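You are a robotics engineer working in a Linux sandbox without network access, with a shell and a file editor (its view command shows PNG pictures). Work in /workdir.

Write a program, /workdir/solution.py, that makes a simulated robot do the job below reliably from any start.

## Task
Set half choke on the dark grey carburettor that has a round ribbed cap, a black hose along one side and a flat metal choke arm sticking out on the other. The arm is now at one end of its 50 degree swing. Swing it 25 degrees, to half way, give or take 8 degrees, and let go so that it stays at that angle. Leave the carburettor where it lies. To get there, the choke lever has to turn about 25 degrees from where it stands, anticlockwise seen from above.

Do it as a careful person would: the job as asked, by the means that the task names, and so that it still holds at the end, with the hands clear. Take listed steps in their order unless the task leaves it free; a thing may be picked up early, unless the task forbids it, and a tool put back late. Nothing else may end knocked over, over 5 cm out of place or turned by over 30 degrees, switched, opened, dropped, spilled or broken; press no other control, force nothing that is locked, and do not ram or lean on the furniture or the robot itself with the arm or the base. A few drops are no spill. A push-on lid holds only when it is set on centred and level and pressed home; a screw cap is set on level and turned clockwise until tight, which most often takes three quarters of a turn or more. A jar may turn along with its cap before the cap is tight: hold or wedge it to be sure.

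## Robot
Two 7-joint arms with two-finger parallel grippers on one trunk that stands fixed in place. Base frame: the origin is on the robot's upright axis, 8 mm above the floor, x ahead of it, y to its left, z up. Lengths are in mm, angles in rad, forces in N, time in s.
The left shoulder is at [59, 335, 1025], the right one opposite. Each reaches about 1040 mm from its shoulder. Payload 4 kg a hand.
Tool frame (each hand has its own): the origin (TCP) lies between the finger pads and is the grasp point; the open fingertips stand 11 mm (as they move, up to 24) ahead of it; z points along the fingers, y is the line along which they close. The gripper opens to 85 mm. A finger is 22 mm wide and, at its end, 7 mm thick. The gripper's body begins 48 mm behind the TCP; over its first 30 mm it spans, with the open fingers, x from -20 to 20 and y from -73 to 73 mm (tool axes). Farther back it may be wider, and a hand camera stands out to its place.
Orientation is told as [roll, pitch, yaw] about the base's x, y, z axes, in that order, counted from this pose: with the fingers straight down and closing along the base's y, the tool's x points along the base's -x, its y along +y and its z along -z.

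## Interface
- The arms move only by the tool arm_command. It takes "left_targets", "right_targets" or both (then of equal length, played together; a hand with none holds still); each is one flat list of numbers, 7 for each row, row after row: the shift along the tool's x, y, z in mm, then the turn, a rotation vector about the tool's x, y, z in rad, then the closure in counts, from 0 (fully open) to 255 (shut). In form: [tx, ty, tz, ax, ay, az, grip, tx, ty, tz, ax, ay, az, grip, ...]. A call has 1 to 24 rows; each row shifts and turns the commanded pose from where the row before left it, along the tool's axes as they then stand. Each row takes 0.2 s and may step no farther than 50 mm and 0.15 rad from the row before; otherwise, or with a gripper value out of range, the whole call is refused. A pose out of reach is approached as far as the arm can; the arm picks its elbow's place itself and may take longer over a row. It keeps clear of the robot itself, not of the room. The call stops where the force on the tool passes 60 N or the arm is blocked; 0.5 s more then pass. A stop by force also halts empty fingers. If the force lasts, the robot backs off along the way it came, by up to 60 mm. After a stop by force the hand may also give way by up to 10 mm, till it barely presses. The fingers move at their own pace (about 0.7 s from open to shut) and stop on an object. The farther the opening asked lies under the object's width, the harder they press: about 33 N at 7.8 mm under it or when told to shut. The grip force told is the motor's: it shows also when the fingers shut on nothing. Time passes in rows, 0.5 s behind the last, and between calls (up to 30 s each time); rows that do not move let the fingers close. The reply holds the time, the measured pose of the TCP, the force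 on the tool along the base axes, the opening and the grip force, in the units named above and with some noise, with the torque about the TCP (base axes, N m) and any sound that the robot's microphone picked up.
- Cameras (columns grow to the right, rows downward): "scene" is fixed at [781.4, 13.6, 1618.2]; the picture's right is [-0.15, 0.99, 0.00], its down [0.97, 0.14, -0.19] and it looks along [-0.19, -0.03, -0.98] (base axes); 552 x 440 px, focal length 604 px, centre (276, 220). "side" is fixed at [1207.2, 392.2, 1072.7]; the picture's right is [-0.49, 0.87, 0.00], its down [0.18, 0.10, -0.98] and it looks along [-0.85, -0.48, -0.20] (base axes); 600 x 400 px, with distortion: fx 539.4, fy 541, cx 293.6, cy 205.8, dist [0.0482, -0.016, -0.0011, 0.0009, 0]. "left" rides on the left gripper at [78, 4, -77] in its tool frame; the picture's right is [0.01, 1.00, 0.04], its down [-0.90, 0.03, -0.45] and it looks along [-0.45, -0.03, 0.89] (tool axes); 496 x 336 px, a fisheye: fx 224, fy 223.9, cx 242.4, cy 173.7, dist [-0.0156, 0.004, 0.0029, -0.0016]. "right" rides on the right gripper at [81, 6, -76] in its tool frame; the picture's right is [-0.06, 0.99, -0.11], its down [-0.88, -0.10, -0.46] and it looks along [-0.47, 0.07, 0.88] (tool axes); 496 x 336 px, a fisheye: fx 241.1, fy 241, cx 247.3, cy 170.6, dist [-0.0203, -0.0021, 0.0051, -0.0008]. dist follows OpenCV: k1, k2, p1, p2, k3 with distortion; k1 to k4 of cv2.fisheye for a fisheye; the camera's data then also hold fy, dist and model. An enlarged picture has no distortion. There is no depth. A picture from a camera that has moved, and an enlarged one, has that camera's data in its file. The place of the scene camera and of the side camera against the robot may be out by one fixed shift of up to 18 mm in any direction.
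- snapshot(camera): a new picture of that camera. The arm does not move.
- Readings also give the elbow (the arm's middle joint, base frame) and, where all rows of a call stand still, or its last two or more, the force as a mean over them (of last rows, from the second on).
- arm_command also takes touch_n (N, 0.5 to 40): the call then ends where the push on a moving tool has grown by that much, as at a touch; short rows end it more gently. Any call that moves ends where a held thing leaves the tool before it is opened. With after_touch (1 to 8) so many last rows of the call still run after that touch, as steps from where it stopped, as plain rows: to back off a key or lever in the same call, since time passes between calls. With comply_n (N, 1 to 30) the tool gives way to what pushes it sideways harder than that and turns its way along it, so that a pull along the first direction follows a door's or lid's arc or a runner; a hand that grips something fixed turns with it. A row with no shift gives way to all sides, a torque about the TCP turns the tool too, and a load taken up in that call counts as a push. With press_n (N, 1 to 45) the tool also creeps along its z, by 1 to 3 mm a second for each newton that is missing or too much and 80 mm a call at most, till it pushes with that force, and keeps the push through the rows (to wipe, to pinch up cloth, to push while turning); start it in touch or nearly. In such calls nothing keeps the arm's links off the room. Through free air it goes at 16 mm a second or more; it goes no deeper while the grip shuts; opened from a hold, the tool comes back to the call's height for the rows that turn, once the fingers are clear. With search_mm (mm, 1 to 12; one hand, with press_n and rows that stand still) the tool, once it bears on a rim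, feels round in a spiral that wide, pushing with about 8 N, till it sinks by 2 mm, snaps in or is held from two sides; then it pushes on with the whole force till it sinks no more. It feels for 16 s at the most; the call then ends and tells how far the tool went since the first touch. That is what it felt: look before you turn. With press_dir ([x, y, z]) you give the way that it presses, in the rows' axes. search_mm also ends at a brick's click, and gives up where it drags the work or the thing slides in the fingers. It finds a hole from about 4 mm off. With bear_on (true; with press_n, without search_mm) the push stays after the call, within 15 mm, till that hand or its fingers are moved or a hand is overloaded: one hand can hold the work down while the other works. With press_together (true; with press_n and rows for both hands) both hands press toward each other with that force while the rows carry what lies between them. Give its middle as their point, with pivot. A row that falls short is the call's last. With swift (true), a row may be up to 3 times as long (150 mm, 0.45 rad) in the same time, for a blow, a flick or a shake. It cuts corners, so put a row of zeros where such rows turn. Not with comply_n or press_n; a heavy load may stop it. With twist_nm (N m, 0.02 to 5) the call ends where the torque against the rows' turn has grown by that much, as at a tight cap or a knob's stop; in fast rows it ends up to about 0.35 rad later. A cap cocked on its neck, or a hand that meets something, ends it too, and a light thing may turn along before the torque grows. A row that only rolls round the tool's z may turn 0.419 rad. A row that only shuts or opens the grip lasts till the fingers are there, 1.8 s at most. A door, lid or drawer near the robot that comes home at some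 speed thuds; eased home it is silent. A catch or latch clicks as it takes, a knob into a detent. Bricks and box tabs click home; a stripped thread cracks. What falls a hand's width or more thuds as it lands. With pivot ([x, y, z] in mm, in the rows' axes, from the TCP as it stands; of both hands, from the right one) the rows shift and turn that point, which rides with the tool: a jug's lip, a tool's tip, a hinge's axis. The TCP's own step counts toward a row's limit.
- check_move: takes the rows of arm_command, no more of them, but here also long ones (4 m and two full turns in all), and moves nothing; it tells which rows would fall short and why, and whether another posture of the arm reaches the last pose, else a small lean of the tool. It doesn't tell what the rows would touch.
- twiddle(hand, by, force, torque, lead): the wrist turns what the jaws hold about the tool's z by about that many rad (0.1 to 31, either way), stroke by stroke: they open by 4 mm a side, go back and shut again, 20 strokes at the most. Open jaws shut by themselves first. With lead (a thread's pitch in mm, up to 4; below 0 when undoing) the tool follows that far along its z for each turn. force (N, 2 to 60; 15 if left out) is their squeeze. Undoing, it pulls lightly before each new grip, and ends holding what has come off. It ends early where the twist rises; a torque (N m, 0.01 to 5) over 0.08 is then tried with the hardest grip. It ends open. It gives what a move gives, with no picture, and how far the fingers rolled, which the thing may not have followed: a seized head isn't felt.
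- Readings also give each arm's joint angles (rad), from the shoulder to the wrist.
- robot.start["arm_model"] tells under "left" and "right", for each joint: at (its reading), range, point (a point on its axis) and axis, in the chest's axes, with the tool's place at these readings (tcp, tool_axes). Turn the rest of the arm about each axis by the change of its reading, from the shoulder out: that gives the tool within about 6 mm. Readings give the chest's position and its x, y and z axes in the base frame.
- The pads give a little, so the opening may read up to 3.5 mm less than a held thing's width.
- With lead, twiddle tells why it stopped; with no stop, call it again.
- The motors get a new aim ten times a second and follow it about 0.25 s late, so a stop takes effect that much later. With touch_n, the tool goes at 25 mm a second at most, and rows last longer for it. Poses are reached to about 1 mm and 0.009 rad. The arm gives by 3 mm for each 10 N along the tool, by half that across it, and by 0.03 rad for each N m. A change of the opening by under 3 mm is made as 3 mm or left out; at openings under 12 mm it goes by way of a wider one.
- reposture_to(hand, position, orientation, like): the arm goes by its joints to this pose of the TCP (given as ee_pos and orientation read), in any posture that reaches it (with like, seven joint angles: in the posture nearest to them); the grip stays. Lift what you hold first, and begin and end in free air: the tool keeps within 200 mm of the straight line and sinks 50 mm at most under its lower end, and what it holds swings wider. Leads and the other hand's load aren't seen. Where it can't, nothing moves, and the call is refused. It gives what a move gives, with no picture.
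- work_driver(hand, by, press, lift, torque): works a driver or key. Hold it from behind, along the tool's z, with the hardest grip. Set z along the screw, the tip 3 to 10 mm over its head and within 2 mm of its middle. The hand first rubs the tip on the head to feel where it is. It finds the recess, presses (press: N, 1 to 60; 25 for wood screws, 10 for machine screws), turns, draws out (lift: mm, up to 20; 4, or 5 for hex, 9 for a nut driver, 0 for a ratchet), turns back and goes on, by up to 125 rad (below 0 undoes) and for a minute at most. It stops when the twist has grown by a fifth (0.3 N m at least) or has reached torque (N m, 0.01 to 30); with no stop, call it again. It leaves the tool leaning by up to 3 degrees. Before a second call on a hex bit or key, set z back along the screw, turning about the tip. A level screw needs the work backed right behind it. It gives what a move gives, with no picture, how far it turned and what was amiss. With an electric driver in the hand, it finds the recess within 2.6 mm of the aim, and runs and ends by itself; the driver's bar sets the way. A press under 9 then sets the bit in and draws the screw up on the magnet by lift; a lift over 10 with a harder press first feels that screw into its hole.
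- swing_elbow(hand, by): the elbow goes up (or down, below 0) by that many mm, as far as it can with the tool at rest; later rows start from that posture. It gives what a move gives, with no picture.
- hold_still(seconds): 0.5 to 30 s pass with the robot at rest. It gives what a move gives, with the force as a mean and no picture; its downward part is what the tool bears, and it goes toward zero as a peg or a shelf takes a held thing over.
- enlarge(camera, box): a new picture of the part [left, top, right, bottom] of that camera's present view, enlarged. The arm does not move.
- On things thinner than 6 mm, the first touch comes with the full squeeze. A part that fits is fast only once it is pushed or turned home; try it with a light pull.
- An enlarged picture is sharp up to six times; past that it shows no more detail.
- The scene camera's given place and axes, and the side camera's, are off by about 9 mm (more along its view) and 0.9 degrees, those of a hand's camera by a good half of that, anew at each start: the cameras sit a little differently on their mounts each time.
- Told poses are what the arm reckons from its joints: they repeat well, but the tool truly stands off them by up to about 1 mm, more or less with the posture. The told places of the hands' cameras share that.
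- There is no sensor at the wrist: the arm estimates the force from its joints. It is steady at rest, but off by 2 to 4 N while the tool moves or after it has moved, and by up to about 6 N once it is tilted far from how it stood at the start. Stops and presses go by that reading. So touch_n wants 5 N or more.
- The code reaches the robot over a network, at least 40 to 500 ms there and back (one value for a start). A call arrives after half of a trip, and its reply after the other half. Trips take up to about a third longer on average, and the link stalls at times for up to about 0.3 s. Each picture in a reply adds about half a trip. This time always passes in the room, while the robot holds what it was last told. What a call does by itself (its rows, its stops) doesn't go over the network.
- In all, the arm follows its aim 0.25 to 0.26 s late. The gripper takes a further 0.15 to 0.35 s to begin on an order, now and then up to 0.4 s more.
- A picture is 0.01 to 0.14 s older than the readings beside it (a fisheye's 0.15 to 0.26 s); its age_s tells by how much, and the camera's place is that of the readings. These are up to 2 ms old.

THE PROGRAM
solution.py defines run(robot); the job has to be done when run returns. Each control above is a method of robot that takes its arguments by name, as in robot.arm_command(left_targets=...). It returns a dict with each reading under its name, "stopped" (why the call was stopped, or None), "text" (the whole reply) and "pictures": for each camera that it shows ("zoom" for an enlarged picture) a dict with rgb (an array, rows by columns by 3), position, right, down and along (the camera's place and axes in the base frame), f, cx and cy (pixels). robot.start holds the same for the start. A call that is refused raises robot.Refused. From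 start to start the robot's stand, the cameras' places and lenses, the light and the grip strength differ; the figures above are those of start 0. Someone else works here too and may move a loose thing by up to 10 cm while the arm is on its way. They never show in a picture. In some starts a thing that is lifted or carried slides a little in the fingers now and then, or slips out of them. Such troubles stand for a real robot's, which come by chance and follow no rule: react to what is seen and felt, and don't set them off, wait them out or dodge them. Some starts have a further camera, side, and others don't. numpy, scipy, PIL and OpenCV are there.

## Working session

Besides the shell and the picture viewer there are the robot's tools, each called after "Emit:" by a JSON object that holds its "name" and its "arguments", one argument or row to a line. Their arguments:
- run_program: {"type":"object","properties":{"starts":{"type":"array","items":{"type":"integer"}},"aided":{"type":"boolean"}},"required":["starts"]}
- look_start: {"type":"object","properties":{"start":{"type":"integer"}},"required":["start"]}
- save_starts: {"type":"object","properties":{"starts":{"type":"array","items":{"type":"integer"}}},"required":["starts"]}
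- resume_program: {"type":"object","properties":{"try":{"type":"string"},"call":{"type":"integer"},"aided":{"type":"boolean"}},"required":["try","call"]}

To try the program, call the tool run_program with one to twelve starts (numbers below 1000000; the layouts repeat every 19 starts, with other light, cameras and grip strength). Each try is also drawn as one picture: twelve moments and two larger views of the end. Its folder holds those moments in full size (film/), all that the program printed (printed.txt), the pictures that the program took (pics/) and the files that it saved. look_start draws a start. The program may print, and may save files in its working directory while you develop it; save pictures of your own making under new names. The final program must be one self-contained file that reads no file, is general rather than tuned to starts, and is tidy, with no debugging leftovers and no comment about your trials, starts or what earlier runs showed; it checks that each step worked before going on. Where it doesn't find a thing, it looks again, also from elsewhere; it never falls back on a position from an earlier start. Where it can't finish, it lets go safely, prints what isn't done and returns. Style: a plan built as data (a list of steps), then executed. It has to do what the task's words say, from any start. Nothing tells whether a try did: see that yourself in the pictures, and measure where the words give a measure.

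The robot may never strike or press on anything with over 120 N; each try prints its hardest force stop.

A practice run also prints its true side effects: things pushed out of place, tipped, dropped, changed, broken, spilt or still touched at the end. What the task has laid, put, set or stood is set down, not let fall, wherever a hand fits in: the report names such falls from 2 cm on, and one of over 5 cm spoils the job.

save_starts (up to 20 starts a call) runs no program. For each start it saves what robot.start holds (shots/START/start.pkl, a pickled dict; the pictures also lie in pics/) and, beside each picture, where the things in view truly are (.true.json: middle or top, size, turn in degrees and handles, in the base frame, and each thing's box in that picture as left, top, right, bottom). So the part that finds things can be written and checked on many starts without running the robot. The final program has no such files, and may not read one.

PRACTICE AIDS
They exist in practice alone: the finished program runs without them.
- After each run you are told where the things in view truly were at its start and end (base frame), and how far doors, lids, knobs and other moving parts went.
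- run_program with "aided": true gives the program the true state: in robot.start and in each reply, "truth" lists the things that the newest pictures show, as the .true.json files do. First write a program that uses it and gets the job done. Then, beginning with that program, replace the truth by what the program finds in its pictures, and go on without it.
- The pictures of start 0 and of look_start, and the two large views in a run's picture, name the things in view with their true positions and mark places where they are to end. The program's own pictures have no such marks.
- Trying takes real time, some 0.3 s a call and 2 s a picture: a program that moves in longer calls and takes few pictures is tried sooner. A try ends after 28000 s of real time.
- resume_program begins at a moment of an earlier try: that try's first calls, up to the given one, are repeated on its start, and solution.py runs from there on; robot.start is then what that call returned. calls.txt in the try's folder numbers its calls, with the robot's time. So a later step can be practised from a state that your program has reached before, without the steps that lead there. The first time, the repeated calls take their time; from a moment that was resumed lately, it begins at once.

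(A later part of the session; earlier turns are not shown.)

View /workdir/my/m.png

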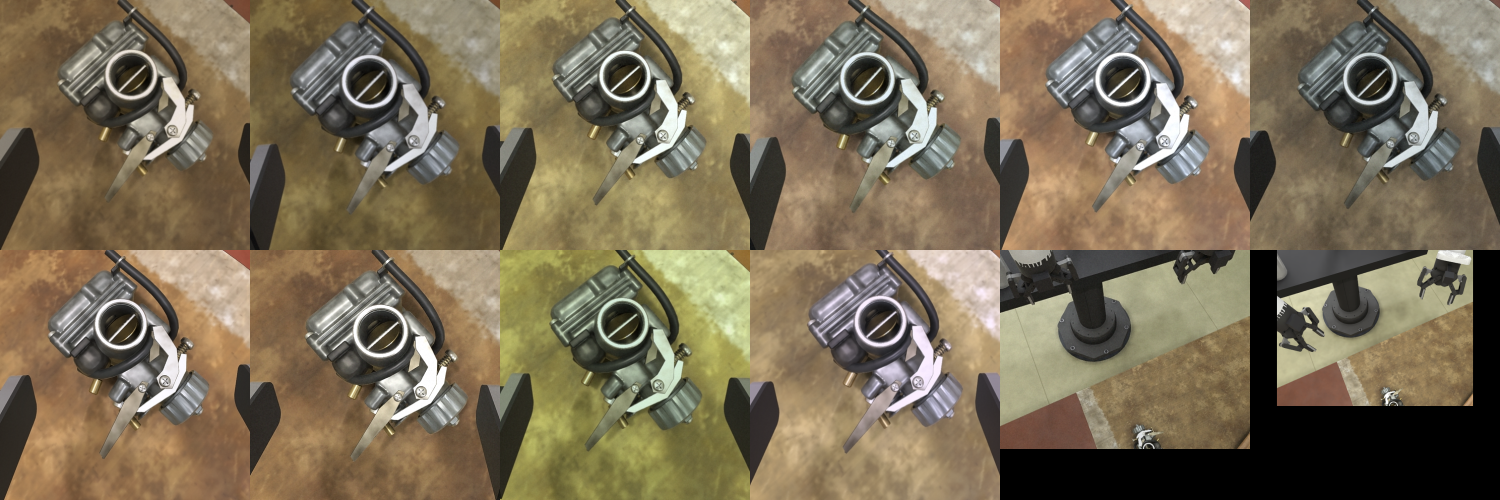

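Emit:
{"name": "run_program", "arguments": {
  "starts": [570010,570011,570012,570013,570014,570015,570016,570017,570018]
}}

```text
start 570010: the program ran to its end; ended at 72 s after 39 calls; force stops 0; side effects: none; picture: runs/019_start570010/film.png
truly, at the start (base frame, mm): choke lever middle [764.0, -150.0, 833.0], turned to 0.0 degrees (shut 0.0, open 50.0); idle screw middle [746.0, -213.0, 816.0], turned to 0.0 degrees (shut 0.0, open 720.0); ribbed carburettor cap middle [725.0, -182.0, 808.0], turned -97.0 degrees; choke plate middle [787.0, -191.0, 833.0], turned to 0.0 degrees (shut 0.0, open 85.0); slide in the throat middle [777.0, -189.0, 808.0], slid to 0.0 (shut 0.0, open 1.0); lever-choke carburettor middle [781.0, -187.0, 812.0], turned -97.0 degrees
truly, at the end (base frame, mm): choke lever middle [754.0, -148.0, 833.0], turned to 26.4 degrees (shut 0.0, open 50.0); ribbed carburettor cap middle [725.0, -182.0, 808.0], turned -97.0 degrees; idle screw middle [746.0, -212.0, 816.0], turned to 0.0 degrees (shut 0.0, open 720.0); choke plate middle [787.0, -191.0, 833.0], turned to 44.8 degrees (shut 0.0, open 85.0); slide in the throat middle [777.0, -189.0, 808.0], slid to 0.0 (shut 0.0, open 1.0); lever-choke carburettor middle [781.0, -187.0, 812.0], turned -97.0 degrees; wire brush middle [885.0, 187.0, 796.0], turned -125.0 degrees
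truly, parts that move: choke lever turns from 0 (shut) to 50 (open) degrees: 0 at the start, 0 to 26.4 on the way, 26.4 at the end; idle screw turns from 0 (shut) to 720 (open) degrees: 0 at the start, 0 to 0 on the way, 0 at the end; choke plate turns from 0 (shut) to 85 (open) degrees: 0 at the start, 0 to 44.8 on the way, 44.8 at the end; slide in the throat slides from 0 (shut) to 1 (open) mm: 0 at the start, 0 to 0 on the way, 0 at the end
Half choke is set: the arm stands at 26.6 degrees.

start 570011: the program ran to its end; ended at 77 s after 39 calls; force stops 0; side effects: none; picture: runs/019_start570011/film.png
truly, at the start (base frame, mm): choke lever middle [764.0, 55.0, 837.0], turned to 0.0 degrees (shut 0.0, open 50.0); ribbed carburettor cap middle [732.0, 17.0, 812.0], turned -87.0 degrees; idle screw middle [757.0, -10.0, 820.0], turned to 0.0 degrees (shut 0.0, open 720.0); choke plate middle [794.0, 18.0, 837.0], turned to 0.0 degrees (shut 0.0, open 85.0); slide in the throat middle [784.0, 18.0, 812.0], slid to 0.0 (shut 0.0, open 1.0); lever-choke carburettor middle [787.0, 22.0, 816.0], turned -87.0 degrees
truly, at the end (base frame, mm): choke lever middle [754.0, 55.0, 837.0], turned to 24.8 degrees (shut 0.0, open 50.0); ribbed carburettor cap middle [731.0, 17.0, 812.0], turned -87.0 degrees; idle screw middle [757.0, -10.0, 820.0], turned to 0.0 degrees (shut 0.0, open 720.0); choke plate middle [793.0, 18.0, 837.0], turned to 42.1 degrees (shut 0.0, open 85.0); slide in the throat middle [783.0, 18.0, 812.0], slid to 0.0 (shut 0.0, open 1.0); lever-choke carburettor middle [787.0, 22.0, 816.0], turned -87.0 degrees; wire brush middle [821.0, 381.0, 800.0], turned -67.0 degrees
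truly, parts that move: choke lever turns from 0 (shut) to 50 (open) degrees: 0 at the start, 0 to 24.8 on the way, 24.8 at the end; idle screw turns from 0 (shut) to 720 (open) degrees: 0 at the start, 0 to 0 on the way, 0 at the end; choke plate turns from 0 (shut) to 85 (open) degrees: 0 at the start, 0 to 42.1 on the way, 42.1 at the end; slide in the throat slides from 0 (shut) to 1 (open) mm: 0 at the start, 0 to 0 on the way, 0 at the end
Half choke is set: the arm stands at 25.2 degrees.

start 570012: the program ran to its end; ended at 86 s after 39 calls; force stops 0; side effects: none; picture: runs/019_start570012/film.png
truly, at the start (base frame, mm): choke lever middle [809.0, 31.0, 834.0], turned to 0.0 degrees (shut 0.0, open 50.0); ribbed carburettor cap middle [777.0, -8.0, 809.0], turned -86.0 degrees; idle screw middle [804.0, -34.0, 817.0], turned to 0.0 degrees (shut 0.0, open 720.0); wire brush middle [840.0, 370.0, 797.0], turned -101.0 degrees; choke plate middle [840.0, -5.0, 834.0], turned to 0.0 degrees (shut 0.0, open 85.0); slide in the throat middle [830.0, -5.0, 809.0], slid to 0.0 (shut 0.0, open 1.0); lever-choke carburettor middle [833.0, -2.0, 813.0], turned -86.0 degrees
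truly, at the end (base frame, mm): choke lever middle [800.0, 31.0, 834.0], turned to 26.1 degrees (shut 0.0, open 50.0); idle screw middle [804.0, -34.0, 817.0], turned to 0.0 degrees (shut 0.0, open 720.0); ribbed carburettor cap middle [777.0, -8.0, 809.0], turned -86.0 degrees; wire brush middle [840.0, 370.0, 797.0], turned -101.0 degrees; choke plate middle [840.0, -6.0, 834.0], turned to 44.4 degrees (shut 0.0, open 85.0); slide in the throat middle [830.0, -5.0, 809.0], slid to 0.0 (shut 0.0, open 1.0); lever-choke carburettor middle [833.0, -2.0, 813.0], turned -86.0 degrees
truly, parts that move: choke lever turns from 0 (shut) to 50 (open) degrees: 0 at the start, 0 to 26.1 on the way, 26.1 at the end; idle screw turns from 0 (shut) to 720 (open) degrees: 0 at the start, 0 to 0 on the way, 0 at the end; choke plate turns from 0 (shut) to 85 (open) degrees: 0 at the start, 0 to 44.4 on the way, 44.4 at the end; slide in the throat slides from 0 (shut) to 1 (open) mm: 0 at the start, 0 to 0 on the way, 0 at the end
Half choke is set: the arm stands at 26.8 degrees.

start 570013: the program ran to its end; ended at 82 s after 39 calls; force stops 0; side effects: none; picture: runs/019_start570013/film.png
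truly, at the start (base frame, mm): choke lever middle [741.0, 33.0, 827.0], turned to 0.0 degrees (shut 0.0, open 50.0); idle screw middle [732.0, -31.0, 810.0], turned to 0.0 degrees (shut 0.0, open 720.0); ribbed carburettor cap middle [707.0, -4.0, 802.0], turned -89.0 degrees; choke plate middle [770.0, -5.0, 827.0], turned to 0.0 degrees (shut 0.0, open 85.0); slide in the throat middle [760.0, -4.0, 802.0], slid to 0.0 (shut 0.0, open 1.0); lever-choke carburettor middle [763.0, -1.0, 806.0], turned -89.0 degrees; wire brush middle [803.0, 340.0, 790.0], turned -60.0 degrees
truly, at the end (base frame, mm): choke lever middle [731.0, 34.0, 827.0], turned to 24.8 degrees (shut 0.0, open 50.0); idle screw middle [731.0, -31.0, 810.0], turned to 0.0 degrees (shut 0.0, open 720.0); ribbed carburettor cap middle [706.0, -3.0, 802.0], turned -89.0 degrees; choke plate middle [769.0, -4.0, 827.0], turned to 42.2 degrees (shut 0.0, open 85.0); wire brush middle [803.0, 340.0, 790.0], turned -60.0 degrees; slide in the throat middle [759.0, -4.0, 802.0], slid to 0.0 (shut 0.0, open 1.0); lever-choke carburettor middle [762.0, 0.0, 806.0], turned -89.0 degrees; small cleaning brush middle [889.0, 432.0, 779.0], turned -83.0 degrees
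truly, parts that move: choke lever turns from 0 (shut) to 50 (open) degrees: 0 at the start, 0 to 24.8 on the way, 24.8 at the end; idle screw turns from 0 (shut) to 720 (open) degrees: 0 at the start, 0 to 0 on the way, 0 at the end; choke plate turns from 0 (shut) to 85 (open) degrees: 0 at the start, 0 to 42.2 on the way, 42.2 at the end; slide in the throat slides from 0 (shut) to 1 (open) mm: 0 at the start, 0 to 0 on the way, 0 at the end
Half choke is set: the arm stands at 25.2 degrees.

start 570014: the program ran to its end; ended at 92 s after 39 calls; force stops 0; side effects: none; picture: runs/019_start570014/film.png
truly, at the start (base frame, mm): choke lever middle [736.0, -16.0, 830.0], turned to 0.0 degrees (shut 0.0, open 50.0); idle screw middle [724.0, -80.0, 813.0], turned to 0.0 degrees (shut 0.0, open 720.0); ribbed carburettor cap middle [700.0, -51.0, 805.0], turned -92.0 degrees; choke plate middle [763.0, -55.0, 830.0], turned to 0.0 degrees (shut 0.0, open 85.0); slide in the throat middle [753.0, -54.0, 805.0], slid to 0.0 (shut 0.0, open 1.0); lever-choke carburettor middle [756.0, -51.0, 809.0], turned -92.0 degrees; wire brush middle [810.0, 313.0, 793.0], turned -111.0 degrees
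truly, at the end (base frame, mm): choke lever middle [726.0, -15.0, 830.0], turned to 25.5 degrees (shut 0.0, open 50.0); idle screw middle [723.0, -80.0, 813.0], turned to 0.0 degrees (shut 0.0, open 720.0); ribbed carburettor cap middle [700.0, -51.0, 805.0], turned -92.0 degrees; choke plate middle [762.0, -55.0, 830.0], turned to 43.4 degrees (shut 0.0, open 85.0); slide in the throat middle [752.0, -54.0, 805.0], slid to 0.0 (shut 0.0, open 1.0); wire brush middle [810.0, 313.0, 793.0], turned -111.0 degrees; lever-choke carburettor middle [756.0, -51.0, 809.0], turned -92.0 degrees; small cleaning brush middle [905.0, 367.0, 781.0], turned -85.0 degrees
truly, parts that move: choke lever turns from 0 (shut) to 50 (open) degrees: 0 at the start, 0 to 25.5 on the way, 25.5 at the end; idle screw turns from 0 (shut) to 720 (open) degrees: 0 at the start, 0 to 0 on the way, 0 at the end; choke plate turns from 0 (shut) to 85 (open) degrees: 0 at the start, 0 to 43.4 on the way, 43.4 at the end; slide in the throat slides from 0 (shut) to 1 (open) mm: 0 at the start, 0 to 0 on the way, 0 at the end
Half choke is set: the arm stands at 25.8 degrees.

start 570015: the program ran to its end; ended at 91 s after 39 calls; force stops 0; side effects: none; picture: runs/019_start570015/film.png
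truly, at the start (base frame, mm): choke lever middle [790.0, -12.0, 829.0], turned to 0.0 degrees (shut 0.0, open 50.0); ribbed carburettor cap middle [754.0, -47.0, 804.0], turned -92.0 degrees; idle screw middle [778.0, -76.0, 812.0], turned to 0.0 degrees (shut 0.0, open 720.0); choke plate middle [817.0, -51.0, 829.0], turned to 0.0 degrees (shut 0.0, open 85.0); slide in the throat middle [807.0, -50.0, 804.0], slid to 0.0 (shut 0.0, open 1.0); lever-choke carburettor middle [810.0, -47.0, 808.0], turned -92.0 degrees
truly, at the end (base frame, mm): choke lever middle [780.0, -11.0, 829.0], turned to 27.0 degrees (shut 0.0, open 50.0); idle screw middle [777.0, -76.0, 812.0], turned to 0.0 degrees (shut 0.0, open 720.0); ribbed carburettor cap middle [754.0, -46.0, 804.0], turned -93.0 degrees; choke plate middle [816.0, -51.0, 829.0], turned to 46.0 degrees (shut 0.0, open 85.0); slide in the throat middle [806.0, -50.0, 804.0], slid to 0.0 (shut 0.0, open 1.0); lever-choke carburettor middle [810.0, -47.0, 808.0], turned -93.0 degrees; wire brush middle [854.0, 354.0, 792.0], turned -52.0 degrees
truly, parts that move: choke lever turns from 0 (shut) to 50 (open) degrees: 0 at the start, 0 to 27 on the way, 27 at the end; idle screw turns from 0 (shut) to 720 (open) degrees: 0 at the start, 0 to 0 on the way, 0 at the end; choke plate turns from 0 (shut) to 85 (open) degrees: 0 at the start, 0 to 46 on the way, 46 at the end; slide in the throat slides from 0 (shut) to 1 (open) mm: 0 at the start, 0 to 0 on the way, 0 at the end
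Half choke is set: the arm stands at 27.2 degrees.

start 570016: the program ran to its end; ended at 83 s after 39 calls; force stops 0; side effects: none; picture: runs/019_start570016/film.png
truly, at the start (base frame, mm): choke lever middle [740.0, -26.0, 841.0], turned to 0.0 degrees (shut 0.0, open 50.0); ribbed carburettor cap middle [704.0, -61.0, 816.0], turned -92.0 degrees; idle screw middle [728.0, -90.0, 824.0], turned to 0.0 degrees (shut 0.0, open 720.0); choke plate middle [767.0, -66.0, 841.0], turned to 0.0 degrees (shut 0.0, open 85.0); slide in the throat middle [757.0, -65.0, 816.0], slid to 0.0 (shut 0.0, open 1.0); lever-choke carburettor middle [760.0, -62.0, 820.0], turned -92.0 degrees; wire brush middle [808.0, 274.0, 804.0], turned -94.0 degrees
truly, at the end (base frame, mm): choke lever middle [731.0, -25.0, 841.0], turned to 24.7 degrees (shut 0.0, open 50.0); idle screw middle [727.0, -90.0, 824.0], turned to 0.0 degrees (shut 0.0, open 720.0); ribbed carburettor cap middle [704.0, -61.0, 816.0], turned -93.0 degrees; choke plate middle [766.0, -66.0, 841.0], turned to 41.9 degrees (shut 0.0, open 85.0); slide in the throat middle [757.0, -65.0, 816.0], slid to 0.0 (shut 0.0, open 1.0); wire brush middle [808.0, 274.0, 804.0], turned -94.0 degrees; lever-choke carburettor middle [760.0, -62.0, 820.0], turned -93.0 degrees
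truly, parts that move: choke lever turns from 0 (shut) to 50 (open) degrees: 0 at the start, 0 to 24.7 on the way, 24.7 at the end; idle screw turns from 0 (shut) to 720 (open) degrees: 0 at the start, 0 to 0 on the way, 0 at the end; choke plate turns from 0 (shut) to 85 (open) degrees: 0 at the start, 0 to 41.9 on the way, 41.9 at the end; slide in the throat slides from 0 (shut) to 1 (open) mm: 0 at the start, 0 to 0 on the way, 0 at the end
Half choke is set: the arm stands at 25.2 degrees.

start 570017: the program ran to its end; ended at 85 s after 39 calls; force stops 0; side effects: none; picture: runs/019_start570017/film.png
truly, at the start (base frame, mm): choke lever middle [785.0, -25.0, 831.0], turned to 0.0 degrees (shut 0.0, open 50.0); ribbed carburettor cap middle [749.0, -60.0, 806.0], turned -92.0 degrees; idle screw middle [772.0, -89.0, 814.0], turned to 0.0 degrees (shut 0.0, open 720.0); choke plate middle [811.0, -65.0, 831.0], turned to 0.0 degrees (shut 0.0, open 85.0); slide in the throat middle [801.0, -63.0, 806.0], slid to 0.0 (shut 0.0, open 1.0); lever-choke carburettor middle [805.0, -60.0, 810.0], turned -92.0 degrees; wire brush middle [861.0, 292.0, 794.0], turned -109.0 degrees
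truly, at the end (base frame, mm): choke lever middle [774.0, -24.0, 831.0], turned to 27.6 degrees (shut 0.0, open 50.0); idle screw middle [772.0, -89.0, 814.0], turned to 0.0 degrees (shut 0.0, open 720.0); ribbed carburettor cap middle [748.0, -60.0, 806.0], turned -93.0 degrees; choke plate middle [811.0, -65.0, 831.0], turned to 46.8 degrees (shut 0.0, open 85.0); slide in the throat middle [801.0, -63.0, 806.0], slid to 0.0 (shut 0.0, open 1.0); wire brush middle [861.0, 292.0, 794.0], turned -109.0 degrees; lever-choke carburettor middle [804.0, -60.0, 810.0], turned -93.0 degrees
truly, parts that move: choke lever turns from 0 (shut) to 50 (open) degrees: 0 at the start, 0 to 27.6 on the way, 27.6 at the end; idle screw turns from 0 (shut) to 720 (open) degrees: 0 at the start, 0 to 0 on the way, 0 at the end; choke plate turns from 0 (shut) to 85 (open) degrees: 0 at the start, 0 to 46.8 on the way, 46.8 at the end; slide in the throat slides from 0 (shut) to 1 (open) mm: 0 at the start, 0 to 0 on the way, 0 at the end
Half choke is set: the arm stands at 28.2 degrees.

start 570018: the program ran to its end; ended at 83 s after 39 calls; force stops 0; side effects: none; picture: runs/019_start570018/film.png
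truly, at the start (base frame, mm): choke lever middle [795.0, -55.0, 836.0], turned to 0.0 degrees (shut 0.0, open 50.0); ribbed carburettor cap middle [759.0, -89.0, 811.0], turned -94.0 degrees; idle screw middle [781.0, -119.0, 819.0], turned to 0.0 degrees (shut 0.0, open 720.0); choke plate middle [821.0, -95.0, 836.0], turned to 0.0 degrees (shut 0.0, open 85.0); slide in the throat middle [811.0, -94.0, 811.0], slid to 0.0 (shut 0.0, open 1.0); lever-choke carburettor middle [815.0, -91.0, 815.0], turned -94.0 degrees; wire brush middle [902.0, 282.0, 799.0], turned -100.0 degrees
truly, at the end (base frame, mm): choke lever middle [786.0, -54.0, 836.0], turned to 24.3 degrees (shut 0.0, open 50.0); idle screw middle [781.0, -119.0, 819.0], turned to 0.0 degrees (shut 0.0, open 720.0); ribbed carburettor cap middle [758.0, -89.0, 811.0], turned -94.0 degrees; choke plate middle [820.0, -95.0, 836.0], turned to 41.3 degrees (shut 0.0, open 85.0); slide in the throat middle [811.0, -94.0, 811.0], slid to 0.0 (shut 0.0, open 1.0); lever-choke carburettor middle [814.0, -91.0, 815.0], turned -94.0 degrees; wire brush middle [902.0, 282.0, 799.0], turned -100.0 degrees
truly, parts that move: choke lever turns from 0 (shut) to 50 (open) degrees: 0 at the start, 0 to 24.3 on the way, 24.3 at the end; idle screw turns from 0 (shut) to 720 (open) degrees: 0 at the start, 0 to 0 on the way, 0 at the end; choke plate turns from 0 (shut) to 85 (open) degrees: 0 at the start, 0 to 41.3 on the way, 41.3 at the end; slide in the throat slides from 0 (shut) to 1 (open) mm: 0 at the start, 0 to 0 on the way, 0 at the end
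Half choke is set: the arm stands at 24.8 degrees.
```

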